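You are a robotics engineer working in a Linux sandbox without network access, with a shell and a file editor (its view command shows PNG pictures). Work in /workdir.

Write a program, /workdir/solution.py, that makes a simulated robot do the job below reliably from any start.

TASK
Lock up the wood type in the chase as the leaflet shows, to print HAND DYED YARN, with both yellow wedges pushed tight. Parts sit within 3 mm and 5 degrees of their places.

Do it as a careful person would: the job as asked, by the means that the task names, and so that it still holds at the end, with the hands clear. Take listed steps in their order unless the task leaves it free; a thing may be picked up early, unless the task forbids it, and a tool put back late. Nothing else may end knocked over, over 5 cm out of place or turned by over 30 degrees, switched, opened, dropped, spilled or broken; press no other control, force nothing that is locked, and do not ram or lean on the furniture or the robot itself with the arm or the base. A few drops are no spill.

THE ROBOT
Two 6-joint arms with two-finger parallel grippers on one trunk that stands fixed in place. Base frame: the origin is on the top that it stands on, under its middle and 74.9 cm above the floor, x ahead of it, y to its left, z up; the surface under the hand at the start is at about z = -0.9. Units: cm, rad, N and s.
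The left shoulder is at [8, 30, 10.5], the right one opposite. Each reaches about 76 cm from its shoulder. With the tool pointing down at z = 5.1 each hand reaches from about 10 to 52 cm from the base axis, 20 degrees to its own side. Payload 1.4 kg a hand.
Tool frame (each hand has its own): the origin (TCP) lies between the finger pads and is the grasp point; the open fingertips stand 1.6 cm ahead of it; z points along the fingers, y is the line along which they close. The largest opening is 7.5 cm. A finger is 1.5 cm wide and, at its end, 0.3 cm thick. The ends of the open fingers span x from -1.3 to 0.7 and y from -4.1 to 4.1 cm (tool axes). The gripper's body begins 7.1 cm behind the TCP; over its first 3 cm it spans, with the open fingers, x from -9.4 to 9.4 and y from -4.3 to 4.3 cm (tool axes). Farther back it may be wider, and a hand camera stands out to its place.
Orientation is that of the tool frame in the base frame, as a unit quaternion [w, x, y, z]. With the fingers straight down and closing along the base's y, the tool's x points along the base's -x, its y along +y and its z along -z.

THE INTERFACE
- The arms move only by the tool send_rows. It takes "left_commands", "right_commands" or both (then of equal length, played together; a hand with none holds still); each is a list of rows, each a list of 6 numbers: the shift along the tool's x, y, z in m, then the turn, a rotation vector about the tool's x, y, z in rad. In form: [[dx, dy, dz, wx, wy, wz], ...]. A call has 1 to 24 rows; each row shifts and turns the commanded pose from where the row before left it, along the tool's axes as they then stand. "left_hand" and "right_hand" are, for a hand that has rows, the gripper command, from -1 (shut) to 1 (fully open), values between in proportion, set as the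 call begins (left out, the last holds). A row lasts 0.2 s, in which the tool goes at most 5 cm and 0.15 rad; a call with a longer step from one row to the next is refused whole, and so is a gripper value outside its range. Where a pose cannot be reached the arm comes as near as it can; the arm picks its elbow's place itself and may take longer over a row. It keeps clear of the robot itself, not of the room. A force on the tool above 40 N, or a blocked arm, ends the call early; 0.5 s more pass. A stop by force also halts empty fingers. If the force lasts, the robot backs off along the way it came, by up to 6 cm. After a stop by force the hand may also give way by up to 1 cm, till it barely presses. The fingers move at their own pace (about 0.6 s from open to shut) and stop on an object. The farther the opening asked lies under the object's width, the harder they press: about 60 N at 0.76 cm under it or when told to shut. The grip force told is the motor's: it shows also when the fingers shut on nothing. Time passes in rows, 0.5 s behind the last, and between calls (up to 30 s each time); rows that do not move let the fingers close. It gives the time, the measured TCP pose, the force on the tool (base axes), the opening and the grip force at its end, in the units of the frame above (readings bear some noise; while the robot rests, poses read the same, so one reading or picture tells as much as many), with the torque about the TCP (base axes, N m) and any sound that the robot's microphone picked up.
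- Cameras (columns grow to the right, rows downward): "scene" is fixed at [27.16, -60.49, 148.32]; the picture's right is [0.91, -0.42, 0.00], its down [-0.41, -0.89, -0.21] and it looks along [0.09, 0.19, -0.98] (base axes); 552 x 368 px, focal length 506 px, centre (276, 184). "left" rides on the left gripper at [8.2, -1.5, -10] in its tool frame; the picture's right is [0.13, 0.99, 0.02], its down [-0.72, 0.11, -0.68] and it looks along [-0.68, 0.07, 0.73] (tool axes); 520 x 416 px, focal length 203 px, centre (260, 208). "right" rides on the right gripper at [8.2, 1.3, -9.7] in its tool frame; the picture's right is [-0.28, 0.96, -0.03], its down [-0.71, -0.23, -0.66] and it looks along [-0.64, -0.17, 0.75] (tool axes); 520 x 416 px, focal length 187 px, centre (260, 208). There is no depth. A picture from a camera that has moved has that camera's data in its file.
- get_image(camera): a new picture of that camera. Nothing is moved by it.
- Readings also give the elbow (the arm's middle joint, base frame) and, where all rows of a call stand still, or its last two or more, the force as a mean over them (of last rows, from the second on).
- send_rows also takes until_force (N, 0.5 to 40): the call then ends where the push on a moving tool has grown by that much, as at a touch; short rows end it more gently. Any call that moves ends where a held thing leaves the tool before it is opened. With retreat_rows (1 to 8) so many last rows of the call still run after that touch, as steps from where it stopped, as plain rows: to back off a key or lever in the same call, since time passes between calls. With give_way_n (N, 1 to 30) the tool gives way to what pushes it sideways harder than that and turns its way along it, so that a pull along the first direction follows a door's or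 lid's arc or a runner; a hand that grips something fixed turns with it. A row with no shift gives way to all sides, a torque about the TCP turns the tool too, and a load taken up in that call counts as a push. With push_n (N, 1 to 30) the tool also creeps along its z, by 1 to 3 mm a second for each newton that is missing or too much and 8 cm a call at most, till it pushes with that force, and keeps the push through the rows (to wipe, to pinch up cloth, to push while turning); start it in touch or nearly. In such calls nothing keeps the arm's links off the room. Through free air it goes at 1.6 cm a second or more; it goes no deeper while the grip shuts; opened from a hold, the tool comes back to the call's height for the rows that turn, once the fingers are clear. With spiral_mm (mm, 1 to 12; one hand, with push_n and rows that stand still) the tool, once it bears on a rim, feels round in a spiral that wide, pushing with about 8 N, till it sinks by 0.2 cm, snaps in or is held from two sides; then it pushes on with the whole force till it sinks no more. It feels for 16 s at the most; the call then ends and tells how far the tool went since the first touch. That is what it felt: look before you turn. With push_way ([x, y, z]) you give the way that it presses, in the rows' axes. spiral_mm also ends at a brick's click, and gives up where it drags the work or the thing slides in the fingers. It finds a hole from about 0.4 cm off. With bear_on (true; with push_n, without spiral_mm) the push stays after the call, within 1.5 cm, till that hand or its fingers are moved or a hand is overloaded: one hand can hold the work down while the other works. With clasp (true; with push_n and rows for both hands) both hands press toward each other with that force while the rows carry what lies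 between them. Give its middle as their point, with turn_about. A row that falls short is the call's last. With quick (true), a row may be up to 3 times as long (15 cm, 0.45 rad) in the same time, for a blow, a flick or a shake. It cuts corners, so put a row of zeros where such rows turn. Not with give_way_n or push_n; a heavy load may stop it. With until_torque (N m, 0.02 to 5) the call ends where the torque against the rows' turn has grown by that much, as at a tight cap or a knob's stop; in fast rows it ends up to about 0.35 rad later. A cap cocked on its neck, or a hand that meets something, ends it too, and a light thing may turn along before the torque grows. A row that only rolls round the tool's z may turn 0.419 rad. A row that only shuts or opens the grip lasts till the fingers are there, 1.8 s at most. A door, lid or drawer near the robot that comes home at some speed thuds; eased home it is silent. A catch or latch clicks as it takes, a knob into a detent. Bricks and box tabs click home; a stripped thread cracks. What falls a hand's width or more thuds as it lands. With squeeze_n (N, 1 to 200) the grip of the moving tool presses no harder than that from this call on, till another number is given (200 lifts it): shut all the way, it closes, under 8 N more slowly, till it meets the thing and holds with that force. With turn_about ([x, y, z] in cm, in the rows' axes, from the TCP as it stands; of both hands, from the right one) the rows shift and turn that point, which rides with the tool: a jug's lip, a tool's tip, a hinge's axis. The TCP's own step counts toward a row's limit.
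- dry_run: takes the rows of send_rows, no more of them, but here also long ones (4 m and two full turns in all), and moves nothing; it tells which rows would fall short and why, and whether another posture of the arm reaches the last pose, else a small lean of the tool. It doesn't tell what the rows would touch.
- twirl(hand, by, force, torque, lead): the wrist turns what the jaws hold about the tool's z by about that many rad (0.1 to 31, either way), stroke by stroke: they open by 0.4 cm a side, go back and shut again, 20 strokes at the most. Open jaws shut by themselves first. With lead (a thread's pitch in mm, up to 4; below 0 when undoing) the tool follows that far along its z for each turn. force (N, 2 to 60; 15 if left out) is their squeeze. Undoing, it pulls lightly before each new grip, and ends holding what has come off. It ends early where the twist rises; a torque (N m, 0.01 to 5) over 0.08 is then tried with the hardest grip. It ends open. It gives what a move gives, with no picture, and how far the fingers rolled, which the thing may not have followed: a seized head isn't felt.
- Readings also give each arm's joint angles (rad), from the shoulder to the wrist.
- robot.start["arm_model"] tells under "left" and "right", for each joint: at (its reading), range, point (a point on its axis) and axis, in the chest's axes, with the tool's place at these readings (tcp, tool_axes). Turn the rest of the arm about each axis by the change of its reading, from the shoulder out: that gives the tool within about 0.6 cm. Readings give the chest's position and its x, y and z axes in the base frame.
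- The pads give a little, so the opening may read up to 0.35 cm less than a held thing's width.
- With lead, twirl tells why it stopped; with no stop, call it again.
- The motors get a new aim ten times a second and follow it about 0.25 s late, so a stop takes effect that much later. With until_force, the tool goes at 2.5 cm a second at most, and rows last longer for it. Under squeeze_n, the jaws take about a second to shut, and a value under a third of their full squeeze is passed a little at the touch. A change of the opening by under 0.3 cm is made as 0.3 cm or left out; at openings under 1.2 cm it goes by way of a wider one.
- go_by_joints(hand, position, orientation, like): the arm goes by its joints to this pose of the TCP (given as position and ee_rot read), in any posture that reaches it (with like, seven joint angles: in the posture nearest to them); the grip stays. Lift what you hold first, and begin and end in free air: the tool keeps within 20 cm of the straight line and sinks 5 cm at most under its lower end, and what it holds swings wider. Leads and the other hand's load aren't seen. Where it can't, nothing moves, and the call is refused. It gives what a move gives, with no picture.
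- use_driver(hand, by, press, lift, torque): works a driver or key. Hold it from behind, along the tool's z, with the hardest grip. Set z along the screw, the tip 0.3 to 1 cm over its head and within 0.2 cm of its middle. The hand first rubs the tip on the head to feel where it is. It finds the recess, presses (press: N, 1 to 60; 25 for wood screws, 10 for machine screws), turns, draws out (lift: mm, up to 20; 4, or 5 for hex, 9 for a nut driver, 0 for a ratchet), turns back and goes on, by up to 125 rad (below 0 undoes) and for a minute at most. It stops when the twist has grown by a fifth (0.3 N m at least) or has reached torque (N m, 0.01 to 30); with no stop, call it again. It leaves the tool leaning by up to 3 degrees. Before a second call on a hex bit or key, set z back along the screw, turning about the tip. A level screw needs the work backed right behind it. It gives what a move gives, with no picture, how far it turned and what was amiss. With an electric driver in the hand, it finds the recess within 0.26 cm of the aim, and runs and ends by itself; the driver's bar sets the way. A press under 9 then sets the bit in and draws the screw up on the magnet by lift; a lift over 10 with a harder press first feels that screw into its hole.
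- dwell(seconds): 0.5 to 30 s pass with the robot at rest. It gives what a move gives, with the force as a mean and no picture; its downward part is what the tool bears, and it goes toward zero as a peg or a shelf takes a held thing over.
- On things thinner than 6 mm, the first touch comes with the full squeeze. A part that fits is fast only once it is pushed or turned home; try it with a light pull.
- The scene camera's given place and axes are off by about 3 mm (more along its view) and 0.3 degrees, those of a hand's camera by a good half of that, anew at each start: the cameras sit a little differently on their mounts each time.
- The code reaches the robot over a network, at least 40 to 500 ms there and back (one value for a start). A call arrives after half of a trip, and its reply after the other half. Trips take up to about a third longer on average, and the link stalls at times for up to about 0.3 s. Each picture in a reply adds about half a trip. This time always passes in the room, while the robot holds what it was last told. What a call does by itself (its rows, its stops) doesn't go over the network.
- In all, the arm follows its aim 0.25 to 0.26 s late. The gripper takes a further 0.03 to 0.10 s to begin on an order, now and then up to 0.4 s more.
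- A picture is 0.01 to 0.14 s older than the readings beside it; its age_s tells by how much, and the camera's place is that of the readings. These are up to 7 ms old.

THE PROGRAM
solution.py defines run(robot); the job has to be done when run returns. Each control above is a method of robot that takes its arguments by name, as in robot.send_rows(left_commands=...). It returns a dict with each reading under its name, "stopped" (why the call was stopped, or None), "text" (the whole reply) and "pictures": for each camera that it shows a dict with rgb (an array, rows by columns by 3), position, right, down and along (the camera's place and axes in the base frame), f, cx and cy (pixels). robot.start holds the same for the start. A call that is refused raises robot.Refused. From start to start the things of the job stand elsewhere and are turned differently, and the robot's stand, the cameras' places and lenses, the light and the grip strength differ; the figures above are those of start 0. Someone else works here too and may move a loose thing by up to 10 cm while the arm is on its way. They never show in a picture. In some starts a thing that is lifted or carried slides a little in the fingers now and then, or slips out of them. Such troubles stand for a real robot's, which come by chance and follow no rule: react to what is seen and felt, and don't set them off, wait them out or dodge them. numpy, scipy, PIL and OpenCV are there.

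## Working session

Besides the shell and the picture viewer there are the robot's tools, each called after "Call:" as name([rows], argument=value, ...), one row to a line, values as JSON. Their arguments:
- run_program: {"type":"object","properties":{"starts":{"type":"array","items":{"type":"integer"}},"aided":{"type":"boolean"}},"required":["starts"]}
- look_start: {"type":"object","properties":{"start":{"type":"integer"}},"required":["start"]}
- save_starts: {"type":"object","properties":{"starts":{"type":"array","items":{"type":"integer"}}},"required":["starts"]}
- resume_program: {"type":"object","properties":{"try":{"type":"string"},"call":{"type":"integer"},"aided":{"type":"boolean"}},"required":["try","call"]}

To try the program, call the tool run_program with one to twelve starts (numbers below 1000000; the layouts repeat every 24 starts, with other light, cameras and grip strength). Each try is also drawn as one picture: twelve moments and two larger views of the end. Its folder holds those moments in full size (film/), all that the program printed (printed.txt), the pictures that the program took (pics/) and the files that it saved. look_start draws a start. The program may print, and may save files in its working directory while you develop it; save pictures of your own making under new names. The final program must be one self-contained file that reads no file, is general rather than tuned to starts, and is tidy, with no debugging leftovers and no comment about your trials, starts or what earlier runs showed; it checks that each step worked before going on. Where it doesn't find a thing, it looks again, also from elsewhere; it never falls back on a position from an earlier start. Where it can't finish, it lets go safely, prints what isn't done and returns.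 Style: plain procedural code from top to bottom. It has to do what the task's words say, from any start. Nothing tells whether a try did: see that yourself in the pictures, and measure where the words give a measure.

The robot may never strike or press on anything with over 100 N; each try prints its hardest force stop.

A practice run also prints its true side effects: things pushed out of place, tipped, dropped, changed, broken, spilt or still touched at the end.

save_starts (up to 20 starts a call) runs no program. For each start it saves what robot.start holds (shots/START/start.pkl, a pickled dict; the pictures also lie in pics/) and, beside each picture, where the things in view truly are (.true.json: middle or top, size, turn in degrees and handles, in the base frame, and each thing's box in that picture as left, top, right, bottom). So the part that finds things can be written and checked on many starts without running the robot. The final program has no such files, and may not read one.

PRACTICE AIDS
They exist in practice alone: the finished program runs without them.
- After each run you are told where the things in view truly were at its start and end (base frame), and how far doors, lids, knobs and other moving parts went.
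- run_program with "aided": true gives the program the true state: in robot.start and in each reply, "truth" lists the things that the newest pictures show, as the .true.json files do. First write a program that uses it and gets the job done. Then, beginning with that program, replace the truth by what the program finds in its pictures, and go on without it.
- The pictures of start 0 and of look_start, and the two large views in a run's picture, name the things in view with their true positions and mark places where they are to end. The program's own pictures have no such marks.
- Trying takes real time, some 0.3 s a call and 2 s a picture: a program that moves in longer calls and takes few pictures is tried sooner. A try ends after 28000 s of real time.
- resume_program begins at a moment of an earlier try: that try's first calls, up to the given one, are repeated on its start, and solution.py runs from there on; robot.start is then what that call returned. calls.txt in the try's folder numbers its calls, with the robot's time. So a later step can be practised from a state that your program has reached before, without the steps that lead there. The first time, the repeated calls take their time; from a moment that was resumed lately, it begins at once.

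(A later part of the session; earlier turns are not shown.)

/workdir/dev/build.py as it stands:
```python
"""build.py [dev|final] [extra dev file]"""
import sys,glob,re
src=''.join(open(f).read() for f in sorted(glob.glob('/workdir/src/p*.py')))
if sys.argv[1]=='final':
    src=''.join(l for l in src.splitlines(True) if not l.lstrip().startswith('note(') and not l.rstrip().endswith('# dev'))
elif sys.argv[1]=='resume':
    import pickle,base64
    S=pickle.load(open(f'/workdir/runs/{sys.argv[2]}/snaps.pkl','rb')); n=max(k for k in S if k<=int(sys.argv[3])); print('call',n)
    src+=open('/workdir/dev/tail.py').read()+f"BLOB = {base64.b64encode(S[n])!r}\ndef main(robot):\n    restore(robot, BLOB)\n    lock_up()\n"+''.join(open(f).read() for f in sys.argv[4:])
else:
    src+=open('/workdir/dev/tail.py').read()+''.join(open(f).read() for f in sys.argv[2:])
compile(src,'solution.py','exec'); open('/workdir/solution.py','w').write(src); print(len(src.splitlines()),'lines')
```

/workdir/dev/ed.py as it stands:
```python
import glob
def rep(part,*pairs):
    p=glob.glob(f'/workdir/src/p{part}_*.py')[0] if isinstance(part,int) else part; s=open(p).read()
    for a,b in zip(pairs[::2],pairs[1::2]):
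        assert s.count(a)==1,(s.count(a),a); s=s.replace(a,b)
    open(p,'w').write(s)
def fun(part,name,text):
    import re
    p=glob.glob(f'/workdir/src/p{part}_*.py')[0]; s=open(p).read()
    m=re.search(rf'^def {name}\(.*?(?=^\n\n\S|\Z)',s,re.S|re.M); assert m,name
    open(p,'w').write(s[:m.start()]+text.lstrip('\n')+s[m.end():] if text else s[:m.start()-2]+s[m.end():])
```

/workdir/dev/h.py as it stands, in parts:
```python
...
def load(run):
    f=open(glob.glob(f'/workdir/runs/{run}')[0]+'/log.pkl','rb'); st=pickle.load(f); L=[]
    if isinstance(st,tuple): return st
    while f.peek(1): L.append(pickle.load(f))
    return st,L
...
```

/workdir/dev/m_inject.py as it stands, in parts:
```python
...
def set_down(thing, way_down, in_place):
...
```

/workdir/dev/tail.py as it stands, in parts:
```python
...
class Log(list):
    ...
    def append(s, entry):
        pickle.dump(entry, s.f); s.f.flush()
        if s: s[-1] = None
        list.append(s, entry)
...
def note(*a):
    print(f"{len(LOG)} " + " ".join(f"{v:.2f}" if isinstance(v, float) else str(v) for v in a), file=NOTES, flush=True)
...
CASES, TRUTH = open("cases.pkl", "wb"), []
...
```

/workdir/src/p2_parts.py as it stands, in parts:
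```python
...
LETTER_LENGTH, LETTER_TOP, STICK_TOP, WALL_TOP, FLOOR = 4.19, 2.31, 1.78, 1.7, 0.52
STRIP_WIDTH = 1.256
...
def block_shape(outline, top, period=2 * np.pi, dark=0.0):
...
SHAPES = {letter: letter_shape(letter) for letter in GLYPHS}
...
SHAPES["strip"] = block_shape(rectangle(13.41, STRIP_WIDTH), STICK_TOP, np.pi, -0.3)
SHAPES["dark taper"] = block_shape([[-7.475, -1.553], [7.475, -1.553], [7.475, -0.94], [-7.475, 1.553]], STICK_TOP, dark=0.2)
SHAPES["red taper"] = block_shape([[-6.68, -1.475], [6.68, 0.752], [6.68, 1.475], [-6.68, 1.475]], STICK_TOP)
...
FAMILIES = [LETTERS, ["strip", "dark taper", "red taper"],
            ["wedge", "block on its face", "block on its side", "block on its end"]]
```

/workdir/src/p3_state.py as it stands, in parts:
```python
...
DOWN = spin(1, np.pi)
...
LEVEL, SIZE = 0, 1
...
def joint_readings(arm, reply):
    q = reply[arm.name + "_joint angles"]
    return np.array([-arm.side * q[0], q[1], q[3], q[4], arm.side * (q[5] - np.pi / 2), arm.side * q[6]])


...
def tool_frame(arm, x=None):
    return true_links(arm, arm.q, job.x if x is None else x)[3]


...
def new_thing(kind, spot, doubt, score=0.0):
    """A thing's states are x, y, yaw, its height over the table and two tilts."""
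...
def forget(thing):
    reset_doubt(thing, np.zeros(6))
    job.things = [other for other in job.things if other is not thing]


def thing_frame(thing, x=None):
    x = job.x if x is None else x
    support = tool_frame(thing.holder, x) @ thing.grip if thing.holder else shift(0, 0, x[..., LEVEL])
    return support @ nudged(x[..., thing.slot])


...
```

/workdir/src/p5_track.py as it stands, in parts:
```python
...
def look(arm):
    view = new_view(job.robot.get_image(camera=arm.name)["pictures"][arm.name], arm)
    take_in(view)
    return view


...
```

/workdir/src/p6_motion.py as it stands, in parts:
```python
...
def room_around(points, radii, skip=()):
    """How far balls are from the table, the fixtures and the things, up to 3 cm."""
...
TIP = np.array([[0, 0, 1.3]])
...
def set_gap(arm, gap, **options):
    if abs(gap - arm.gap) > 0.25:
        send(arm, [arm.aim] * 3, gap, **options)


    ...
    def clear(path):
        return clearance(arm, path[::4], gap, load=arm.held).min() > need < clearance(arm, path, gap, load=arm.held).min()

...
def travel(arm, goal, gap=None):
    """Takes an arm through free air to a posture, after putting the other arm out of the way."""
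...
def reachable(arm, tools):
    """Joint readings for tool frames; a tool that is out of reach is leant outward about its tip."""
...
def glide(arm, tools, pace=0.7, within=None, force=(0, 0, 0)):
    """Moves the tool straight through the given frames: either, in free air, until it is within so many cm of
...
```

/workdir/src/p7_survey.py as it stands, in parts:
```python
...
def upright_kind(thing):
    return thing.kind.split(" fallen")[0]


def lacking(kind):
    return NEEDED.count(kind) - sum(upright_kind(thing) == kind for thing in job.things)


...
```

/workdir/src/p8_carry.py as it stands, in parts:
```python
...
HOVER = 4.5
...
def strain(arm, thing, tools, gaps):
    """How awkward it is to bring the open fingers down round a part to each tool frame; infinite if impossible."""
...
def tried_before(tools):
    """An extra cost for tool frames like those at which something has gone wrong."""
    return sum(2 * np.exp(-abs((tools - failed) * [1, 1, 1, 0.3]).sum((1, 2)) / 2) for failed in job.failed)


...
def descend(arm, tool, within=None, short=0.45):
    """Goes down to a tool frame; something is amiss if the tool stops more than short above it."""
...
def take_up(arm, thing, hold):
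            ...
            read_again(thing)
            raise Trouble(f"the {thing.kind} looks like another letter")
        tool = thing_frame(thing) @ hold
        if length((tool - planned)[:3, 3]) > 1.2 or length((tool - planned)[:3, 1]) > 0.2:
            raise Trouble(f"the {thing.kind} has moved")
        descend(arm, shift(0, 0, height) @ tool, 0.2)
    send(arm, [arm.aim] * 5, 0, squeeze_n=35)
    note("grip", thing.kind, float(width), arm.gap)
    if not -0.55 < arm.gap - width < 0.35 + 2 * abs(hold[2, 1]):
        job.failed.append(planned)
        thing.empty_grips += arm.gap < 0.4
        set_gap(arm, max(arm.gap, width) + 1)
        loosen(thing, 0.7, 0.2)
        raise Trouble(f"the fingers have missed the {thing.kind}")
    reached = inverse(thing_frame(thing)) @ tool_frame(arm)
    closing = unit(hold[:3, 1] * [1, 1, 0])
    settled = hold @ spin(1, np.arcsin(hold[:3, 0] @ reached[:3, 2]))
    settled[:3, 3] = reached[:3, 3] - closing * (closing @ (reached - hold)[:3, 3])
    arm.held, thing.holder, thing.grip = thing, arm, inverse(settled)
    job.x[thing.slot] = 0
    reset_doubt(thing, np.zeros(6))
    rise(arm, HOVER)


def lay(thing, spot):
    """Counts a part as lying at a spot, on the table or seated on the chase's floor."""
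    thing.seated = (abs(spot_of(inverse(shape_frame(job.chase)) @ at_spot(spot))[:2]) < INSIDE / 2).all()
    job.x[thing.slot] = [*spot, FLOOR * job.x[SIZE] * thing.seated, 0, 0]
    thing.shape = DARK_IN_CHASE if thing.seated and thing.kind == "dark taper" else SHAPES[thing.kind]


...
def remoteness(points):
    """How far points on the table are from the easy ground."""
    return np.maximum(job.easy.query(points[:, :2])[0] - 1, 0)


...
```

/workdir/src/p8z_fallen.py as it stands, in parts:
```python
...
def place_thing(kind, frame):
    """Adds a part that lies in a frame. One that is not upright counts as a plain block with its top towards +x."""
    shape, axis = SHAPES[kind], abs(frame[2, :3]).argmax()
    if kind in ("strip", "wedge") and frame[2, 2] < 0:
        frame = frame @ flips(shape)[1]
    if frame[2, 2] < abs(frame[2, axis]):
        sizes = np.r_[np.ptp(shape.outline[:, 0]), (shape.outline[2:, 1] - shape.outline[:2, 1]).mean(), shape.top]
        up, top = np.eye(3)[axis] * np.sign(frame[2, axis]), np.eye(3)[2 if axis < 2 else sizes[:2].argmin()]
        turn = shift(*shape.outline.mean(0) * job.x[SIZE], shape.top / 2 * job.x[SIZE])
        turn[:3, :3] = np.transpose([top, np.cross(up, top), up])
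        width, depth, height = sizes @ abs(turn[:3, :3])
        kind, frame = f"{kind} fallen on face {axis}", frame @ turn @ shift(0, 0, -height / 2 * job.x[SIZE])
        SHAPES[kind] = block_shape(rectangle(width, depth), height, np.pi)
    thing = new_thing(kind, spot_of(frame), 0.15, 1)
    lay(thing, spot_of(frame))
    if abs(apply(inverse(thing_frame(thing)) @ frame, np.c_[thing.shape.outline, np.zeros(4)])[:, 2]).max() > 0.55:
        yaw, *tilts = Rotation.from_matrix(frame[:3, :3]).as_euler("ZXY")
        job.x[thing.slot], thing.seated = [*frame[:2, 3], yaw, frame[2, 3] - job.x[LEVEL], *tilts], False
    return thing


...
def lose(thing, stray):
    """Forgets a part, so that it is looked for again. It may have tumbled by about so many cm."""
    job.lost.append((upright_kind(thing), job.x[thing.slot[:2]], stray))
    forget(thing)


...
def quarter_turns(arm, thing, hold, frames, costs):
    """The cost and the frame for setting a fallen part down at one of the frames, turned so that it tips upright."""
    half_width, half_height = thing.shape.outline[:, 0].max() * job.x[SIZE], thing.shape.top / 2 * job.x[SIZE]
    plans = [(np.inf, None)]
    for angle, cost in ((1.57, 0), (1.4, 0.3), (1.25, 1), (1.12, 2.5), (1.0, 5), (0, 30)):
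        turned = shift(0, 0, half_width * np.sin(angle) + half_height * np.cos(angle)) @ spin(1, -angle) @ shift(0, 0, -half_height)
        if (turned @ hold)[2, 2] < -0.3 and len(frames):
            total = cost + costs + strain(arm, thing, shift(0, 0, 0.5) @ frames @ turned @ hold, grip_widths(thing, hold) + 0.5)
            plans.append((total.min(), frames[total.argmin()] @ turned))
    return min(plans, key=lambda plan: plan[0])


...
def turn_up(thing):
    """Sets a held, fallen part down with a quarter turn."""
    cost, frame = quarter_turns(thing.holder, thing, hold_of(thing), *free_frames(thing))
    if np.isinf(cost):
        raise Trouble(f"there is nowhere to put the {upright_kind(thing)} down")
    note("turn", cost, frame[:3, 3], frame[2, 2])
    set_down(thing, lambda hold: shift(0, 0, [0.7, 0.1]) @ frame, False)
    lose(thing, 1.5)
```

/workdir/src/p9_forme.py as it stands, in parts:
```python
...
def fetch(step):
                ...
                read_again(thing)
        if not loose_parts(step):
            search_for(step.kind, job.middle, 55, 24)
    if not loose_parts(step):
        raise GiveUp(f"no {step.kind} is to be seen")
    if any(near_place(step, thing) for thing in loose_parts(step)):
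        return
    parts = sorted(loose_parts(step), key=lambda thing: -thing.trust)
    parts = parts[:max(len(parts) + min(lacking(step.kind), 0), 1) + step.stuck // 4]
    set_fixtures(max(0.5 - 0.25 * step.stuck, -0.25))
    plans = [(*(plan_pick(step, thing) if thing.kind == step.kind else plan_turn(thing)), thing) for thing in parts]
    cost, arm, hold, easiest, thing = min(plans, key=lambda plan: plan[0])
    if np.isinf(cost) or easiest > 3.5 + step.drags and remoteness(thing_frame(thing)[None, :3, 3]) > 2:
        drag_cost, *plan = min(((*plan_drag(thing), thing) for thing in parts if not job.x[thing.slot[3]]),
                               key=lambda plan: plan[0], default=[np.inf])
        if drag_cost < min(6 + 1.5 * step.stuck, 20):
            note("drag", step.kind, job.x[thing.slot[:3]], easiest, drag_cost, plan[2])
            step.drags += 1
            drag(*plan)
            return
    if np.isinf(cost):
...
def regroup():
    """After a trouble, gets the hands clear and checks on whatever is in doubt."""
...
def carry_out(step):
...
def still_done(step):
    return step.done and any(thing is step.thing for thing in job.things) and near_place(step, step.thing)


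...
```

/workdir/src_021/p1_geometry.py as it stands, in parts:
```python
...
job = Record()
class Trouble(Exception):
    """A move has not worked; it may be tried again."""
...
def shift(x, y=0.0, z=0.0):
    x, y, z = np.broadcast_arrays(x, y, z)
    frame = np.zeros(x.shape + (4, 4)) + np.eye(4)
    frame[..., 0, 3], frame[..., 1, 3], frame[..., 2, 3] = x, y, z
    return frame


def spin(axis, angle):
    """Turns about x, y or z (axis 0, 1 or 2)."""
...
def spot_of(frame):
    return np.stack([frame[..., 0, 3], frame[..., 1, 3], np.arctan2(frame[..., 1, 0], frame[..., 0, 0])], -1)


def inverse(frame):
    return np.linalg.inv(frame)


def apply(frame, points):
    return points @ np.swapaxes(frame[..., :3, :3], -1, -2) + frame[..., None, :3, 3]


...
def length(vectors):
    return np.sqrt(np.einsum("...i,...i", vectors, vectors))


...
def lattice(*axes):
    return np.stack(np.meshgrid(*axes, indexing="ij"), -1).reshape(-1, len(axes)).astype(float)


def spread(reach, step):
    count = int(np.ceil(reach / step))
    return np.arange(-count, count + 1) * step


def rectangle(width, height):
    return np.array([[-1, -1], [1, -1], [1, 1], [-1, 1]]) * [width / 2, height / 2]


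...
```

```bash
cd /workdir && cp -r src src_024 && cat > /tmp/e.py <<'EOF'
exec(open('dev/ed.py').read())
F='src/p8z_fallen.py'
rep(F,'''    plans = [(np.inf, None)]
    for angle, cost in ((1.57, 0), (1.4, 0.3), (1.25, 1), (1.12, 2.5), (1.0, 5), (0, 30)):
''','''    plans, costs = [(np.inf, None)], costs + 0.4 * remoteness(frames[:, :3, 3])
    turns = [] if upright_kind(thing) in FAMILIES[1] else [(1.57, 0), (1.4, 0.3), (1.25, 1), (1.12, 2.5), (1.0, 5)]
    for angle, cost in [*turns, (0, 30)]:
''','''    """The cost and the frame for setting a fallen part down at one of the frames, turned so that it tips upright."""
''','''    """The cost and the frame for setting a fallen part down at one of the frames, if possible turned so that it
    tips upright. A long part would come to lie on a finger, so it is rolled over afterwards."""
''','''    set_down(thing, lambda hold: shift(0, 0, [0.7, 0.1]) @ frame, False)
    lose(thing, 1.5)
''','''    set_down(thing, lambda hold: shift(0, 0, [0.7, 0.1]) @ frame, False)
    if frame[2, 2] < 0.9:
        lose(thing, 1.5)


def roll_over(thing):
    """Rolls a long, fallen part over one edge, with the shut fingers on its top. False if there is no room."""
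    half, top = thing.shape.outline[:, 0].max() * job.x[SIZE], thing.shape.top * job.x[SIZE]
    side, yaw, lean, tilt, along = lattice([np.pi] if "taper fallen on face 1" in thing.kind else [0, np.pi], [-np.pi / 2, np.pi / 2],
                                           [0.2, 0.35, 0.5], spread(0.6, 0.15), spread(3, 1.5)).T
    edges, arc = spin(2, side) @ shift(half), spin(1, np.linspace(0, 1.35, 5)) @ [-0.6, 0, top, 1]
    paths = edges @ shift(0, along) @ shift(*arc.T[:3, :, None]) @ spin(1, lean) @ spin(0, tilt) @ spin(2, yaw) @ DOWN @ shift(0, 0, -1.6)
    room = room_around(apply(thing_frame(thing) @ edges, lattice([top], spread(7, 1), [1.2])), 0, [thing]).min(1)
    first, last = thing_frame(thing) @ paths[[0, -1]]
    awkward = np.interp(room, [0.3, 1.1], [3, 0], np.inf) + 5 * abs(lean - 0.35) + 3 * tilt ** 2 + 0.2 * along ** 2 + tried_before(first)
    costs = np.array([awkward + strain(arm, thing, first, 0) + strain(arm, thing, last, 0) for arm in job.arms])
    note("roll", costs.min())
    if costs.min() > 12:
        return False
    arm, path = job.arms[costs.min(1).argmin()], paths[:, costs.min(0).argmin()]
    job.failed.append(thing_frame(thing) @ path[0])
    travel(arm, reachable(arm, shift(0, 0, 3) @ thing_frame(thing) @ path[0]), 0)
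    for height in (1.5, 0.5):
        look(arm)
        descend(arm, shift(0, 0, height) @ thing_frame(thing) @ path[0], 0.15, np.inf)
    glide(arm, thing_frame(thing) @ path[0], 0.3, force=(0, 0, -3))
    glide(arm, thing_frame(thing) @ path[1:], 0.2, force=(0, 0, -3))
    glide(arm, shift(*(0.4 * thing_frame(thing) @ (path[-1] - path[0]))[:2, 3], [0.4, HOVER]) @ tool_frame(arm), within=np.inf)
    job.x[thing.slot[:2]] = apply(thing_frame(thing) @ path[-1], TIP)[0, :2]
    lose(thing, 1.5 if "taper" in thing.kind else 0)
    return True
''')
rep(9,'''    parts = parts[:max(len(parts) + min(lacking(step.kind), 0), 1) + step.stuck // 4]
''','''    in_the_way = [thing for thing in parts if job.x[thing.slot[3]]]
    parts = in_the_way or parts[:max(len(parts) + min(lacking(step.kind), 0), 1) + step.stuck // 4]
''','''    if np.isinf(cost) or easiest > 3.5''','''    if step.kind in FAMILIES[1] and thing.kind != step.kind and not in_the_way and roll_over(thing):
        return
    if np.isinf(cost) or easiest > 3.5''')
rep(8,'''    if not -0.55 < arm.gap - width < 0.35 + 2 * abs(hold[2, 1]):
''','''    other_width = thing.shape.top * job.x[SIZE] + abs(hold[2, 1]) - 0.08
    if upright_kind(thing) == "strip" and abs(hold[2, 1]) < 0.25 and abs(arm.gap - other_width) < 0.18:
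        set_gap(arm, arm.gap + 1)
        forget(thing)
        lay(new_thing(STRIP_ON_SIDE if thing.kind == "strip" else "strip", spot_of(planned), 0.3, 1), job.x[thing.slot[:3]] + [0, 0, np.pi / 2])
        raise Trouble("the strip lies on another face")
    if not -0.55 < arm.gap - width < 0.35 + 2 * abs(hold[2, 1]):
''')
rep(2,'''SHAPES["dark taper"] = ''','''STRIP_ON_SIDE = "strip fallen on face 1"
SHAPES[STRIP_ON_SIDE] = block_shape(rectangle(STICK_TOP, 13.41), STRIP_WIDTH, np.pi, -0.3)
SHAPES["dark taper"] = ''')
rep(F,'''        SHAPES[kind] = block_shape(rectangle(width, depth), height, np.pi)''','''        SHAPES.setdefault(kind, block_shape(rectangle(width, depth), height, np.pi))''')
EOF
python /tmp/e.py; grep -n "def upright_kind" -A12 src/*.py | cut -c1-170; grep -n "def lacking" -A6 src/*.py| cut -c1-170; grep -n "def shift" -A10 src/p1*; grep -n "^def take_stock" -A48 src/p7* | cut -c1-190
```

```text
src/p7_survey.py:266:def upright_kind(thing):
src/p7_survey.py-267-    return thing.kind.split(" fallen")[0]
src/p7_survey.py-268-
src/p7_survey.py-269-
src/p7_survey.py-270-def lacking(kind):
src/p7_survey.py-271-    return NEEDED.count(kind) - sum(upright_kind(thing) == kind for thing in job.things)
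src/p7_survey.py-272-
src/p7_survey.py-273-
src/p7_survey.py-274-def take_stock(views, families=FAMILIES, but=None):
src/p7_survey.py-275-    """Adds the things that the views show beside the known ones. Returns the finds that want a closer look."""
src/p7_survey.py-276-    doubtful = []
src/p7_survey.py-277-    for kinds in families:
src/p7_survey.py-278-        faint = []
src/p7_survey.py:270:def lacking(kind):
src/p7_survey.py-271-    return NEEDED.count(kind) - sum(upright_kind(thing) == kind for thing in job.things)
src/p7_survey.py-272-
src/p7_survey.py-273-
src/p7_survey.py-274-def take_stock(views, families=FAMILIES, but=None):
src/p7_survey.py-275-    """Adds the things that the views show beside the known ones. Returns the finds that want a closer look."""
src/p7_survey.py-276-    doubtful = []
31:def shift(x, y=0.0, z=0.0):
32-    x, y, z = np.broadcast_arrays(x, y, z)
33-    frame = np.zeros(x.shape + (4, 4)) + np.eye(4)
34-    frame[..., 0, 3], frame[..., 1, 3], frame[..., 2, 3] = x, y, z
35-    return frame
36-
37-
38-def spin(axis, angle):
39-    """Turns about x, y or z (axis 0, 1 or 2)."""
40-    i, j = (axis + 1) % 3, (axis + 2) % 3
41-    frame = np.zeros(np.shape(angle) + (4, 4)) + np.eye(4)
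274:def take_stock(views, families=FAMILIES, but=None):
275-    """Adds the things that the views show beside the known ones. Returns the finds that want a closer look."""
276-    doubtful = []
277-    for kinds in families:
278-        faint = []
279-        for find in discover(views, kinds, [thing for thing in job.things if thing is not but]):
280-            wanted = lacking(find.kind) > 0
281-            sure = find.score > 0.55 and find.weight > 1.2 and find.lead > 0.04
282-            if find.score > (0.45 if wanted else 0.55 if find.kind in NEEDED else 0.37 if find.kind in LETTERS else 0.45) and find.weight > 0.4:
283-                lay(new_thing(find.kind, find.spot, 0.3, find.score), find.spot)
284-                doubtful += [find] * (not sure and (find.kind in NEEDED or find.kind[0] == "O"))
285-            elif find.score > (0.3 if wanted else 0.4):
286-                faint.append(find)
287-        doubtful += faint[:2 * sum(lacking(kind) for kind in kinds if lacking(kind) > 0)]
288-    return sorted(doubtful, key=lambda find: -find.score)
289-
290-
291-# ---------------------------------------------------------------- looking about
292-
293-def random_postures():
294-    """Postures with the hand a little above the parts, to look from or to go by."""
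295-    q = job.chance.uniform([-2.5, -0.6, 0.55, -1.3, -0.7, -1.95], [2.5, 1.5, 2.7, 0.45, 0.7, 1.95], (40000, 6))
296-    q[:, 3] += np.pi - q[:, 1] - q[:, 2]
297-    height = links(job.arms[0], q)[3][:, 2, 3]
298-    return q[(slack(q) > 0.05) & (height > 9) & (height < 28)]
299-
300-
301-def view_quality(arm, postures, points):
302-    """From 0 to about 1.5: how well the arm's camera would show each point from each posture."""
303-    cameras = true_links(arm, postures, job.x)[3] @ arm.mount
304-    free = sample(arm.window, pixels(arm.lens, inverse(cameras), points))[..., 0]
305-    rays = cameras[:, None, :3, 3] - points
306-    grain = arm.lens.f * rays[..., 2] / (rays ** 2).sum(-1)
307-    return free * np.interp(grain, [3.5, 7, 12], [0, 1, 1.5])
308-
309-
310-def look_from_best(choices):
311-    """Goes to the best posture that has a clear way and looks. choices holds (arm, postures, their worth)."""
312-    ranked = []
313-    for arm, postures, worth in choices:
314-        worth = worth * (arm.side * postures[:, 0] > -1.5) * (1 if arm.at_work else 0.6) / (1 + 0.08 * length(postures - arm.q))
315-        best = np.argsort(-worth)[:150]
316-        points, radii = arm_balls(arm, true_links(arm, postures[best], job.x), 7.5)
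317-        safe = (clearance(arm, postures[best], 7.5) > 2.5) & ((points[..., 2] - radii).min(1) > job.x[LEVEL] + 6.5)
318-        ranked += [(worth[i], arm, postures[i]) for i in best[safe] if worth[i] > 0]
319-    for _, arm, posture in sorted(ranked, key=lambda entry: -entry[0])[:18:3]:
320-        try:
321-            travel(arm, posture, None if arm.held else 7.5)
322-            return look(arm)
```

```bash
cd /workdir && cat > /tmp/e.py <<'EOF'
exec(open('dev/ed.py').read())
rep(8,'''    other_width = thing.shape.top * job.x[SIZE] + abs(hold[2, 1]) - 0.08
    if upright_kind(thing) == "strip" and abs(hold[2, 1]) < 0.25 and abs(arm.gap - other_width) < 0.18:
        set_gap(arm, arm.gap + 1)
        forget(thing)
        lay(new_thing(STRIP_ON_SIDE if thing.kind == "strip" else "strip", spot_of(planned), 0.3, 1), job.x[thing.slot[:3]] + [0, 0, np.pi / 2])
        raise Trouble("the strip lies on another face")
    if not -0.55 < arm.gap - width < 0.35 + 2 * abs(hold[2, 1]):
''','''    lean, height = abs(hold[2, 1]), thing.shape.top * job.x[SIZE]
    on_other_face = upright_kind(thing) == "strip" and lean < 0.25 and -0.26 < arm.gap - height < 0.1 + lean
    if not (on_other_face or -0.55 < arm.gap - width < 0.35 + 2 * lean):
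''','''    job.x[thing.slot] = 0
''','''    if on_other_face:
        thing.kind, thing.grip = STRIP_ON_SIDE if thing.kind == "strip" else "strip", thing.grip @ spin(2, np.pi / 2)
        thing.shape = SHAPES[thing.kind]
    job.x[thing.slot] = 0
''')
EOF
python /tmp/e.py; grep -h "grip strip" runs/02[1-3]_*/notes.txt | awk '{printf "%.2f\n", $5-$4}' | sort -n | uniq -c | tr '\n' ';'; echo; grep -h "grip strip" runs/024_start55/notes.txt | head -8; python - <<'EOF'
import pickle
for r in ('55','57','53','56','58'):
    S=pickle.load(open(f'/workdir/runs/024_start{r}/snaps.pkl','rb')); print(r,[k for k in S if 180<k<570][:40])
EOF
cat > dev/m_one.py <<'EOF'

def lock_up():
    job.steps = [s for s in job.steps]
    step = next(s for s in job.steps if not still_done(s))
    for t in job.things:
        if t.kind not in SHAPES: SHAPES[t.kind] = t.shape
    carry_out(step)
LIMIT = 170
EOF
python dev/build.py resume 024_start55 440 dev/m_one.py
```

```text
      1 -0.11;      3 -0.10;      8 -0.09;     17 -0.08;     16 -0.07;     12 -0.06;      1 -0.05;      1 -0.04;     19 0.00;
394 grip strip 1.28 1.21
415 grip strip fallen on face 1 1.81 1.74
458 grip strip fallen on face 1 1.81 1.73
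530 grip strip 1.28 1.22
548 grip strip 1.28 1.73
558 grip strip 1.28 1.73
567 grip strip 1.28 1.73
577 grip strip 1.28 1.72
55 [182, 190, 198, 211, 218, 225, 239, 246, 254, 266, 273, 299, 304, 311, 333, 340, 356, 363, 386, 395, 408, 416, 440, 450, 459, 482, 500, 509, 519, 531, 542, 550, 560, 569]
57 [193, 201, 208, 223, 230, 250, 255, 263, 285, 292, 306, 313, 320, 333, 343, 354, 374, 386, 396, 408, 415, 427, 434, 441, 453, 460, 468, 481, 489, 496, 508, 515, 535, 542, 562, 569]
53 [187, 200, 207, 214, 221, 234, 242, 259, 266, 273, 280, 292, 300, 309, 322, 328, 335, 356, 363, 375, 387, 401, 408, 422, 437, 451, 458, 473, 486, 497, 504, 516, 529, 543, 550, 564]
56 [192, 202, 223, 233, 241, 254, 261, 268, 276, 288, 295, 307, 320, 331, 339, 350, 357, 369, 377, 390, 402, 413, 421, 433, 445, 457, 464, 485, 495, 504, 511, 519, 529, 541, 548, 559, 568]
58 [191, 198, 205, 221, 228, 235, 243, 255, 262, 279, 295, 308, 311, 314, 319, 333, 347, 360, 373, 380, 406, 417, 426, 437, 449, 456, 467, 474, 488, 496, 508, 516, 530, 537, 548, 555, 567]
call 440
2616 lines
```

Call:
resume_program(try="024_start55", call=440, aided=true)

```text
start 55: the program ran to its end; ended at 1584 s after 95 calls; force stops 0; side effects: none; picture: runs/025_start55/film.png
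truly, at the start (base frame, cm): iron chase middle [41.0, -19.7, 0.9], turned -38.0 degrees; letter d block middle [81.5, -21.2, 1.2], turned 28.0 degrees; letter n block middle [33.2, 1.0, 1.2], turned 123.0 degrees; letter a block middle [17.8, -29.6, 1.2], turned 110.0 degrees; letter h block middle [24.2, -37.8, 1.2], turned -104.0 degrees; furniture strip middle [56.8, -30.4, 0.9], turned -120.0 degrees; letter e block middle [14.7, -19.6, 1.2], turned -29.0 degrees; letter y block middle [0.2, -14.5, 1.2], turned 81.0 degrees; letter d block middle [22.1, 13.3, 1.2], turned -22.0 degrees; furniture strip middle [78.5, -38.0, 0.9], turned 63.0 degrees; letter n block middle [33.6, -46.2, 1.2], turned 37.0 degrees; letter r block middle [15.5, -4.5, 1.2], turned 110.0 degrees; letter a block middle [13.8, 9.5, 1.2], turned -67.0 degrees; letter y block middle [27.1, -9.9, 1.2], turned 169.0 degrees; dark taper stick middle [32.7, -34.8, 0.9], turned -24.0 degrees; red taper stick middle [63.1, -56.3, 0.9], turned 153.0 degrees
truly, at the end (base frame, cm): iron chase middle [41.0, -19.7, 0.9], turned -38.0 degrees; letter d block middle [81.5, -21.2, 1.2], turned 28.0 degrees; letter n block middle [42.7, -11.6, 1.7], turned -38.0 degrees; letter a block middle [17.8, -29.6, 1.2], turned 110.0 degrees; letter h block middle [48.2, -15.9, 1.7], turned -38.0 degrees; furniture strip middle [42.7, 0.7, 0.6], turned -38.0 degrees; letter d block middle [21.1, -21.1, 1.2], turned -174.0 degrees; letter y block middle [0.2, -14.5, 1.2], turned 81.0 degrees; letter d block middle [40.0, -9.6, 1.7], turned -38.0 degrees; furniture strip middle [42.3, -14.9, 1.4], turned -38.0 degrees; letter n block middle [33.6, -46.2, 1.2], turned 37.0 degrees; letter r block middle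 [15.5, -4.5, 1.2], turned 110.0 degrees; letter a block middle [45.4, -13.8, 1.7], turned -38.0 degrees; letter y block middle [27.1, -9.9, 1.2], turned 169.0 degrees; dark taper stick middle [32.7, -34.8, 0.9], turned -24.0 degrees; red taper stick middle [63.1, -56.3, 0.9], turned 153.0 degrees
calls 95 real 179 cpu 27 mem 267
```

```bash
cd /workdir && cat > dev/m_one.py <<'EOF'

plain_loose = loose_parts
def lock_up():
    step = next(s for s in job.steps if not still_done(s))
    others = [t for t in plain_loose(step) if t.kind == step.kind]
    globals()["loose_parts"] = lambda step: [t for t in plain_loose(step) if not any(t is o for o in others)]
    for t in job.things:
        if t.kind not in SHAPES: SHAPES[t.kind] = t.shape
    carry_out(step)
LIMIT = 170
EOF
python dev/build.py resume 024_start55 440 dev/m_one.py
```

```text
call 440
2618 lines
```

Call:
resume_program(try="024_start55", call=440, aided=true)

```text
start 55: the program ran to its end; ended at 1717 s after 133 calls; force stops 0; side effects: none; picture: runs/026_start55/film.png
truly, at the start (base frame, cm): iron chase middle [41.0, -19.7, 0.9], turned -38.0 degrees; letter d block middle [81.5, -21.2, 1.2], turned 28.0 degrees; letter n block middle [33.2, 1.0, 1.2], turned 123.0 degrees; letter a block middle [17.8, -29.6, 1.2], turned 110.0 degrees; letter h block middle [24.2, -37.8, 1.2], turned -104.0 degrees; furniture strip middle [56.8, -30.4, 0.9], turned -120.0 degrees; letter e block middle [14.7, -19.6, 1.2], turned -29.0 degrees; letter y block middle [0.2, -14.5, 1.2], turned 81.0 degrees; letter d block middle [22.1, 13.3, 1.2], turned -22.0 degrees; furniture strip middle [78.5, -38.0, 0.9], turned 63.0 degrees; letter n block middle [33.6, -46.2, 1.2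], turned 37.0 degrees; letter r block middle [15.5, -4.5, 1.2], turned 110.0 degrees; letter a block middle [13.8, 9.5, 1.2], turned -67.0 degrees; letter y block middle [27.1, -9.9, 1.2], turned 169.0 degrees; dark taper stick middle [32.7, -34.8, 0.9], turned -24.0 degrees; red taper stick middle [63.1, -56.3, 0.9], turned 153.0 degrees
truly, at the end (base frame, cm): iron chase middle [41.0, -19.7, 0.9], turned -38.0 degrees; letter d block middle [81.5, -21.2, 1.2], turned 28.0 degrees; letter n block middle [42.7, -11.6, 1.7], turned -38.0 degrees; letter a block middle [17.8, -29.6, 1.2], turned 110.0 degrees; letter h block middle [48.2, -15.9, 1.7], turned -38.0 degrees; furniture strip middle [42.7, 0.7, 0.6], turned -38.0 degrees; letter d block middle [21.1, -21.1, 1.2], turned -174.0 degrees; letter y block middle [0.2, -14.5, 1.2], turned 81.0 degrees; letter d block middle [40.0, -9.6, 1.7], turned -38.0 degrees; furniture strip middle [78.5, -38.0, 0.9], turned 63.0 degrees; letter n block middle [33.6, -46.2, 1.2], turned 37.0 degrees; letter r block middle [15.5, -4.5, 1.2], turned 110.0 degrees; letter a block middle [45.4, -13.8, 1.7], turned -38.0 degrees; letter y block middle [27.1, -9.9, 1.2], turned 169.0 degrees; dark taper stick middle [32.7, -34.8, 0.9], turned -24.0 degrees; red taper stick middle [63.1, -56.3, 0.9], turned 153.0 degrees
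CRASH GiveUp('no strip is to be seen')
calls 133 real 254 cpu 52 mem 310
```

```bash
cd /workdir && grep -v descend runs/026_start55/notes.txt | cut -c1-150 | head -40
```

```text
0 off strip loose
63 anchor [ 0.   -0.   -0.01  0.01 -0.   -0.  ]
133 Traceback (most recent call last):
  File "solution.py", line 2600, in run
    try: (globals().get("main") or plain_run)(Logged(robot))
         ~~~~~~~~~~~~~~~~~~~~~~~~~~~~~~~~~~~~^^^^^^^^^^^^^^^
  File "solution.py", line 2608, in main
    lock_up()
    ~~~~~~~^^
  File "solution.py", line 2617, in lock_up
    carry_out(step)
    ~~~~~~~~~^^^^^^
  File "solution.py", line 2490, in carry_out
    step.done = advance(step)
                ~~~~~~~^^^^^^
  File "solution.py", line 2590, in advance
    return plain_advance(step)
  File "solution.py", line 2437, in advance
    fetch(step)
    ~~~~~^^^^^^
  File "solution.py", line 2389, in fetch
    raise GiveUp(f"no {step.kind} is to be seen")
<run_path>.GiveUp: no strip is to be seen
```

```bash
cd /workdir && python dev/build.py resume 024_start55 450 dev/m_one.py
```

```text
call 450
2618 lines
```

Call:
resume_program(try="024_start55", call=450, aided=true)

```text
start 55: the program ran to its end; ended at 1828 s after 171 calls; force stops 0; side effects: none; picture: runs/027_start55/film.png
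truly, at the start (base frame, cm): iron chase middle [41.0, -19.7, 0.9], turned -38.0 degrees; letter d block middle [81.5, -21.2, 1.2], turned 28.0 degrees; letter n block middle [33.2, 1.0, 1.2], turned 123.0 degrees; letter a block middle [17.8, -29.6, 1.2], turned 110.0 degrees; letter h block middle [24.2, -37.8, 1.2], turned -104.0 degrees; furniture strip middle [56.8, -30.4, 0.9], turned -120.0 degrees; letter e block middle [14.7, -19.6, 1.2], turned -29.0 degrees; letter y block middle [0.2, -14.5, 1.2], turned 81.0 degrees; letter d block middle [22.1, 13.3, 1.2], turned -22.0 degrees; furniture strip middle [78.5, -38.0, 0.9], turned 63.0 degrees; letter n block middle [33.6, -46.2, 1.2], turned 37.0 degrees; letter r block middle [15.5, -4.5, 1.2], turned 110.0 degrees; letter a block middle [13.8, 9.5, 1.2], turned -67.0 degrees; letter y block middle [27.1, -9.9, 1.2], turned 169.0 degrees; dark taper stick middle [32.7, -34.8, 0.9], turned -24.0 degrees; red taper stick middle [63.1, -56.3, 0.9], turned 153.0 degrees
truly, at the end (base frame, cm): iron chase middle [41.0, -19.7, 0.9], turned -38.0 degrees; letter d block middle [81.5, -21.2, 1.2], turned 28.0 degrees; letter n block middle [42.7, -11.6, 1.7], turned -38.0 degrees; letter a block middle [17.8, -29.6, 1.2], turned 110.0 degrees; letter h block middle [48.2, -15.9, 1.7], turned -38.0 degrees; furniture strip middle [41.5, -16.0, 1.4], turned 142.0 degrees; letter d block middle [21.1, -21.1, 1.2], turned -174.0 degrees; letter e block middle [14.7, -19.6, 1.2], turned -29.0 degrees; letter y block middle [0.2, -14.5, 1.2], turned 81.0 degrees; letter d block middle [40.0, -9.6, 1.7], turned -38.0 degrees; furniture strip middle [78.5, -38.0, 0.9], turned 63.0 degrees; letter n block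 middle [33.6, -46.2, 1.2], turned 37.0 degrees; letter r block middle [15.5, -4.5, 1.2], turned 110.0 degrees; letter a block middle [45.4, -13.8, 1.7], turned -38.0 degrees; letter y block middle [27.1, -9.9, 1.2], turned 169.0 degrees; dark taper stick middle [32.7, -34.8, 0.9], turned -24.0 degrees
CRASH KeyboardInterrupt('cut off')
calls 171 real 299 cpu 37 mem 288
```

```bash
cd /workdir && cat runs/027_start55/notes.txt | cut -c1-150 | head -40
```

```text
0 off strip loose
0 roll 0.84
7 descend [ 0.03 -0.04 -0.17]
9 descend [ 0.05 -0.12  0.1 ]
23 off strip loose
23 fetch strip [40.84 -1.26  2.4 ] right 1.65 at [-0.    0.    2.15] z [ 0.  0. -1.] y [0. 1. 0.]
29 descend [0.02 0.   0.06]
31 descend [-0.03  0.01  0.05]
32 grip strip 1.28 1.74
33 turn 30.82 [33.69 -1.31 -0.28] 1.00
35 anchor [-0.   -0.01  0.   -0.    0.   -0.01]
37 slid -0.01 0.44 0.44
43 descend [ 0.   -0.04  0.02]
44 slid -0.01 0.41 0.41
45 descend [0.02 0.13 0.1 ]
46 descend [-0.04 -0.11 -0.12]
47 descend [ 0.05 -0.09 -0.01]
50 off strip loose
50 roll 0.05
57 descend [0.1  0.05 0.02]
59 descend [-0.   -0.01  0.05]
73 off strip loose
73 fetch strip [33.65 -1.4   0.47] right 1.63 at [-0.    0.    2.15] z [ 0.  0. -1.] y [0. 1. 0.]
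79 descend [0.04 0.08 0.08]
81 descend [ 0.09 -0.05  0.08]
82 grip strip 1.28 1.73
83 turn 31.10 [ 21.81 -10.39  -0.28] 1.00
85 slid -0.01 0.32 0.32
86 descend [-0.02  0.01  0.09]
87 slid 0.06 0.37 0.37
88 descend [ 0.03 -0.01 -0.09]
89 descend [0.11 0.15 0.1 ]
90 descend [0.09 0.04 0.09]
93 off strip loose
93 roll 0.22
96 descend [ 0.03 -0.02 -0.06]
99 descend [-0.07 -0.05  0.01]
114 off strip loose
114 fetch strip [ 22.03 -10.39   1.6 ] right 2.85 at [1.61 0.   2.19] z [-0.12  0.   -0.99] y [0. 1. 0.]
119 descend [-0.01  0.07  0.07]
```

```bash
cd /workdir && grep -v descend runs/027_start55/notes.txt | cut -c1-150 | sed -n 20,32p; sed -n 60,100p dev/h.py | cut -c1-220; cat > dev/roll.py <<'EOF'
exec(open('/workdir/dev/h.py').read())
run=sys.argv[1]; st,L=load(run); S=pickle.load(open(f'/workdir/runs/{run}/snaps.pkl','rb'))
import zlib; vars(job).update(pickle.loads(zlib.decompress(S[min(S)])))
rolls=[int(l.split()[0]) for l in open(f'/workdir/runs/{run}/notes.txt') if l.split()[1:2]==['roll']]
for n in rolls:
    F=None; print('roll',n)
    for i in range(n,min(n+18,len(L))):
        l=L[i]; job.x=l['x']; arm=job.arms[1] if 'left_commands' not in l['kw'] else job.arms[0]; arm.q=joint_readings(arm,l['r']) if 'right_joint angles' in l['r'] else arm.q
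        f=[t[2] for t in l['things'] if 'fallen' in t[0]]
        if f: F=f[0]
        if l['name']=='get_image':
            for t in l['r'].get('truth',[]):
                c=apply(inverse(F),np.array([t['centre']]))[0]
                if ('strip' in t['name'] or 'taper' in t['name']) and length(c)<5: print(i,'truth',c,t['yaw'])
        else:
            T=inverse(F)@tool_frame(arm); tip=apply(T,np.array([[0,0,1.6]]))[0]
            if tip[2]<2.5: print(i,'tip',tip,'z',T[:3,2],'F',F[:3,:3].T@l['r'][arm.name+'_wrist_force'])
EOF
python dev/roll.py 027_start55
```

```text
114 off strip loose
114 fetch strip [ 22.03 -10.39   1.6 ] right 2.85 at [1.61 0.   2.19] z [-0.12  0.   -0.99] y [0. 1. 0.]
122 grip strip 1.28 1.73
123 turn 30.88 [25.97 -4.15 -0.27] 1.00
125 slid -0.01 0.41 0.41
127 slid -0.01 0.43 0.43
133 off strip loose
133 roll 2.20
153 off strip loose
153 fetch strip [25.24 -3.51  0.81] right 3.18 at [-1.5   0.    2.15] z [ 0.  0. -1.] y [0. 1. 0.]
159 grip strip 1.28 1.20
160 deliver [0.96 1.96]
162 slid -0.01 0.51 0.51
            k=kind_of(t); sp=np.r_[t['centre'][:2],np.radians(t['yaw']+YAW0.get(k,0))]
            if not any(k==a and length((sp-b)[:2])<.3 for a,b in T): T.append((k,sp))
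    return T
def logged_views(L):
    for l in L:
        if 'r' not in l: continue
        if l['name']!='get_image':
            if 'right_joint angles' in l['r']: take_readings(l['r'])
        elif l['kw']['camera']!='scene': yield new_view(pic(l),job.arms[l['kw']['camera']=='right'])
def nearest(T,kind,spot):
    k,sp=min(T,key=lambda t:length((t[1]-spot)[:2])); d=spot-sp; d[2]=np.degrees(wrap(d[2],SHAPES[k].period)); return k,d
def colour_map(views,mid,R=52,res=4,marks=True):
    P=lattice(spread(R,1/res)[::-1],spread(R,1/res),[0])[:,[1,0,2]]+[*mid,job.x[LEVEL]+2]; n=int(np.sqrt(len(P))); S=np.zeros((len(P),3)); W=np.zeros(len(P))+1e-6; G=np.zeros(len(P))
    for v in views:
        uv=pixels(v,inverse(v.frame),P); r=v.frame[:3,3]-P; g=v.f*r[:,2]/(r**2).sum(1)*(sample(v.image,uv)[:,3]>.99); w=g**4; S+=sample(v.rgb,uv)*w[:,None]; W+=w; G=np.maximum(G,g)
    im=(S/W[:,None]*np.where(G>4,1,.6)[:,None]).reshape(n,n,3).astype(np.uint8).copy()
    for t in job.things if marks else []:
        p=(apply(shape_frame(t),np.c_[t.shape.outline,np.zeros(4)])[:,:2]-mid)*[res,-res]+n//2; cv2.polylines(im,[(p*16).astype(np.int32)],True,(0,255,0),1,cv2.LINE_AA,4); cv2.putText(im,t.kind[:2],tuple(p.max(0).astype(
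    return im
def at_call(st,L,i):
    """job as it was just before log entry i was made (estimates only)"""
    job.robot=Record(start=st); job.x=np.zeros(0); job.cov=np.zeros((0,0)); new_states([0,1],[1,1]); job.arms=[new_arm('left',1,st),new_arm('right',-1,st)]; job.looks=0; job.chance=np.random.default_rng(0)
    r=[m['r'] for m in [dict(r=st)]+L[:i] if 'right_joint angles' in m.get('r',{})][-1]
    for a in job.arms: a.q=a.aim=a.parked=joint_readings(a,r); a.gap=r[a.name+'_finger_gap']
    job.x=L[i]['x'].copy(); job.cov=np.zeros((len(job.x),)*2); job.fixtures=np.array([prism(f,-1,2.1) for f in FEET[-1:]+FEET])
    job.things=[Record(kind=k,shape=SHAPES[k.split(' fallen')[0]],slot=s,holder=None,score=0,misses=0,seen=0,seated=bool(job.x[s[3]])) for k,s,f,h in L[i]['things'] if not h]
def framed_views(st,L,a,b):
    V=[]
    for i in range(a,min(b,len(L)-1)):
        if L[i]['name']=='get_image' and L[i]['kw']['camera']!='scene' and 'x' in L[i+1]:
            at_call(st,L,i+1); v=new_view(pic(L[i]),job.arms[L[i]['kw']['camera']=='right']); v.call=i+1
            job.cov[v.arm.wobble,v.arm.wobble]=WOBBLE**2; take_in(v); V.append(v)
    return V
def snapshot(run,call,postures=False):
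    import zlib
    S=pickle.load(open(f'/workdir/runs/{run}/snaps.pkl','rb')); n=max(k for k in S if k<=call)
    vars(job).update(pickle.loads(zlib.decompress(S[n]))); job.chance=np.random.default_rng(0)
    for t in job.things: vars(t).setdefault('seated',bool(job.x[t.slot[3]])); SHAPES.setdefault(t.kind,t.shape)
    if postures: job.postures=random_postures()
    return n
def cases(run):
roll 0
4 truth [ 0.39 -1.73  0.88] -42.0
5 tip [-0.33 -0.14  2.35] z [ 0.2   0.14 -0.97] F [-0.41  1.79  0.9 ]
7 truth [ 0.19 -0.45  0.88] -42.0
8 tip [-0.36 -0.12  1.68] z [ 0.2   0.15 -0.97] F [0.16 3.11 0.  ]
9 tip [-0.32 -0.11  1.46] z [ 0.2   0.15 -0.97] F [ 1.49 -2.84  0.8 ]
10 tip [-1.7  -0.26  0.33] z [ 0.21  0.13 -0.97] F [ 0.43 -4.2  -0.7 ]
12 truth [-0.1  -0.44  0.88] -42.0
14 truth [-0.1  -0.44  0.88] -42.0
16 truth [-0.1  -0.44  0.88] -42.0
roll 50
54 truth [0.31 0.49 0.88] -153.0
57 truth [0.38 0.37 0.88] -153.0
58 tip [ 0.32 -0.01  1.73] z [-0.34 -0.   -0.94] F [ 1.12  0.44 -0.4 ]
59 tip [ 0.37 -0.04  1.4 ] z [-0.34 -0.   -0.94] F [-0.94 -0.3  -0.1 ]
60 tip [2.34 0.1  0.35] z [-0.33  0.01 -0.94] F [ 1.93  0.47 -0.7 ]
62 truth [0.38 0.36 0.88] -153.0
64 truth [0.38 0.36 0.88] -153.0
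66 truth [0.38 0.36 0.88] -153.0
roll 93
94 truth [ 0.44 -0.16  0.88] -88.0
96 truth [ 0.35 -0.15  0.88] -88.0
97 tip [-0.17  0.15  1.7 ] z [ 0.35  0.   -0.94] F [0.51 0.38 0.5 ]
98 tip [-0.38 -0.05  1.78] z [ 0.34 -0.   -0.94] F [ 0.21  0.29 -0.7 ]
99 tip [-0.37 -0.1   1.39] z [ 0.34 -0.   -0.94] F [-0.24 -1.19  1.8 ]
100 tip [-2.1 -0.1  0.6] z [ 0.34  0.   -0.94] F [-1.63 -0.95 -0.6 ]
102 truth [ 0.24 -0.14  0.88] -88.0
104 truth [ 0.24 -0.14  0.88] -88.0
107 truth [ 0.24 -0.14  0.88] -88.0
109 truth [ 0.24 -0.14  0.88] -88.0
roll 133
134 truth [0.39 0.35 0.87] -134.0
136 truth [0.41 0.28 0.87] -134.0
137 tip [0.27 0.06 1.8 ] z [-0.34 -0.15 -0.93] F [-1.05  1.78 -1.1 ]
138 tip [0.28 0.04 1.5 ] z [-0.34 -0.14 -0.93] F [ 1.13 -0.72  2.5 ]
139 tip [ 1.95 -0.06  0.61] z [-0.35 -0.14 -0.93] F [ 0.83 -2.55 -0.8 ]
141 truth [1.43 0.29 1.17] -133.0
143 truth [1.43 0.29 1.17] -133.0
146 truth [1.43 0.29 1.17] -133.0
148 truth [1.43 0.29 1.17] -133.0
150 truth [1.43 0.29 1.17] -133.0
```

```bash
cd /workdir && cat > /tmp/e.py <<'EOF'
exec(open('dev/ed.py').read())
F='src/p8z_fallen.py'
rep(F,'[-0.6, 0, top, 1]','[-INSET, 0, top, 1]','''path[0], 0.3, force=(0, 0, -3))''','''path[0], 0.3, force=(0, 0, -PRESS))''','''path[1:], 0.2, force=(0, 0, -3))''','''path[1:], 0.2, force=(0, 0, -PRESS))''')
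EOF
python /tmp/e.py; cat > dev/m_roll.py <<'EOF'

def lock_up():
    global INSET, PRESS
    thing = next(t for t in job.things if 'fallen' in t.kind)
    SHAPES["strip fallen up"] = block_shape(rectangle(STRIP_WIDTH, 13.41), STICK_TOP, np.pi, -0.3)
    todo = [(0.8, 7), (0.6, 7), (0.8, 10), (0.8, 5), (1.0, 7), (0.8, 7), (0.6, 10), (0.8, 7), (0.8, 10)]
    for k in range(16):
        up = 'up' in thing.kind
        if not up and not todo: break
        INSET, PRESS = (0.7, 6) if up else todo.pop(0)
        job.failed.clear()
        old = job.x[thing.slot[:3]].copy()
        try:
            if not roll_over(thing): print("no room"); break
        except Trouble as e:
            print(e); regroup(); continue
        job.lost.clear()
        arm = max(job.arms, key=lambda a: a.at_work)
        views = [look(arm)]
        t = min((t for t in TRUTH[-1] if 'strip' in t['name']), key=lambda t: length(t['centre'][:2] - old[:2]))
        now_up = t['centre'][2] > 0.75
        print('up' if up else 'side', INSET, PRESS, '->', 'up' if now_up else 'side', t['centre'], t['yaw'])
        spot = np.r_[t['centre'][:2], np.radians(t['yaw'] + 90)] + [0.42, -0.15, 0]
        thing = new_thing("strip fallen up" if now_up else STRIP_ON_SIDE, spot, 0.3, 1); lay(thing, spot)
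        look(arm)
LIMIT = 400
EOF
python dev/build.py resume 024_start55 450 dev/m_roll.py
```

```text
call 450
2634 lines
```

Call:
resume_program(try="024_start55", call=450, aided=true)

```text
start 55: the program ran to its end; ended at 1611 s after 105 calls; force stops 0; side effects: none; picture: runs/028_start55/film.png
truly, at the start (base frame, cm): iron chase middle [41.0, -19.7, 0.9], turned -38.0 degrees; letter d block middle [81.5, -21.2, 1.2], turned 28.0 degrees; letter n block middle [33.2, 1.0, 1.2], turned 123.0 degrees; letter a block middle [17.8, -29.6, 1.2], turned 110.0 degrees; letter h block middle [24.2, -37.8, 1.2], turned -104.0 degrees; furniture strip middle [56.8, -30.4, 0.9], turned -120.0 degrees; letter e block middle [14.7, -19.6, 1.2], turned -29.0 degrees; letter y block middle [0.2, -14.5, 1.2], turned 81.0 degrees; letter d block middle [22.1, 13.3, 1.2], turned -22.0 degrees; furniture strip middle [78.5, -38.0, 0.9], turned 63.0 degrees; letter n block middle [33.6, -46.2, 1.2], turned 37.0 degrees; letter r block middle [15.5, -4.5, 1.2], turned 110.0 degrees; letter a block middle [13.8, 9.5, 1.2], turned -67.0 degrees; letter y block middle [27.1, -9.9, 1.2], turned 169.0 degrees; dark taper stick middle [32.7, -34.8, 0.9], turned -24.0 degrees; red taper stick middle [63.1, -56.3, 0.9], turned 153.0 degrees
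truly, at the end (base frame, cm): iron chase middle [41.0, -19.7, 0.9], turned -38.0 degrees; letter d block middle [81.5, -21.2, 1.2], turned 28.0 degrees; letter n block middle [42.7, -11.6, 1.7], turned -38.0 degrees; letter h block middle [48.2, -15.9, 1.7], turned -38.0 degrees; furniture strip middle [40.5, -1.1, 0.6], turned -42.0 degrees; letter d block middle [21.1, -21.1, 1.2], turned -174.0 degrees; letter d block middle [40.0, -9.6, 1.7], turned -38.0 degrees; furniture strip middle [78.5, -38.0, 0.9], turned 63.0 degrees; letter n block middle [33.6, -46.2, 1.2], turned 37.0 degrees; letter r block middle [15.5, -4.5, 1.2], turned 110.0 degrees; letter a block middle [45.4, -13.8, 1.7], turned -38.0 degrees; letter y block middle [27.1, -9.9, 1.2], turned 169.0 degrees; dark taper stick middle [32.7, -34.8, 0.9], turned -24.0 degrees; red taper stick middle [63.1, -56.3, 0.9], turned 153.0 degrees; wedge quoin middle [63.3, -17.0, 1.0], turned -50.0 degrees; wedge quoin middle [69.4, -10.4, 1.0], turned -31.0 degrees
side 0.8 7 -> side [40.4, -1.3, 0.6] -42.0
side 0.6 7 -> side [40.4, -1.3, 0.6] -42.0
side 0.8 10 -> side [40.4, -1.3, 0.6] -42.0
side 0.8 5 -> side [40.4, -1.2, 0.6] -42.0
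side 1.0 7 -> side [40.4, -1.2, 0.6] -42.0
side 0.8 7 -> side [40.5, -1.2, 0.6] -42.0
side 0.6 10 -> side [40.5, -1.2, 0.6] -42.0
side 0.8 7 -> side [40.5, -1.2, 0.6] -42.0
side 0.8 10 -> side [40.5, -1.1, 0.6] -42.0
calls 105 real 146 cpu 9 mem 148
```

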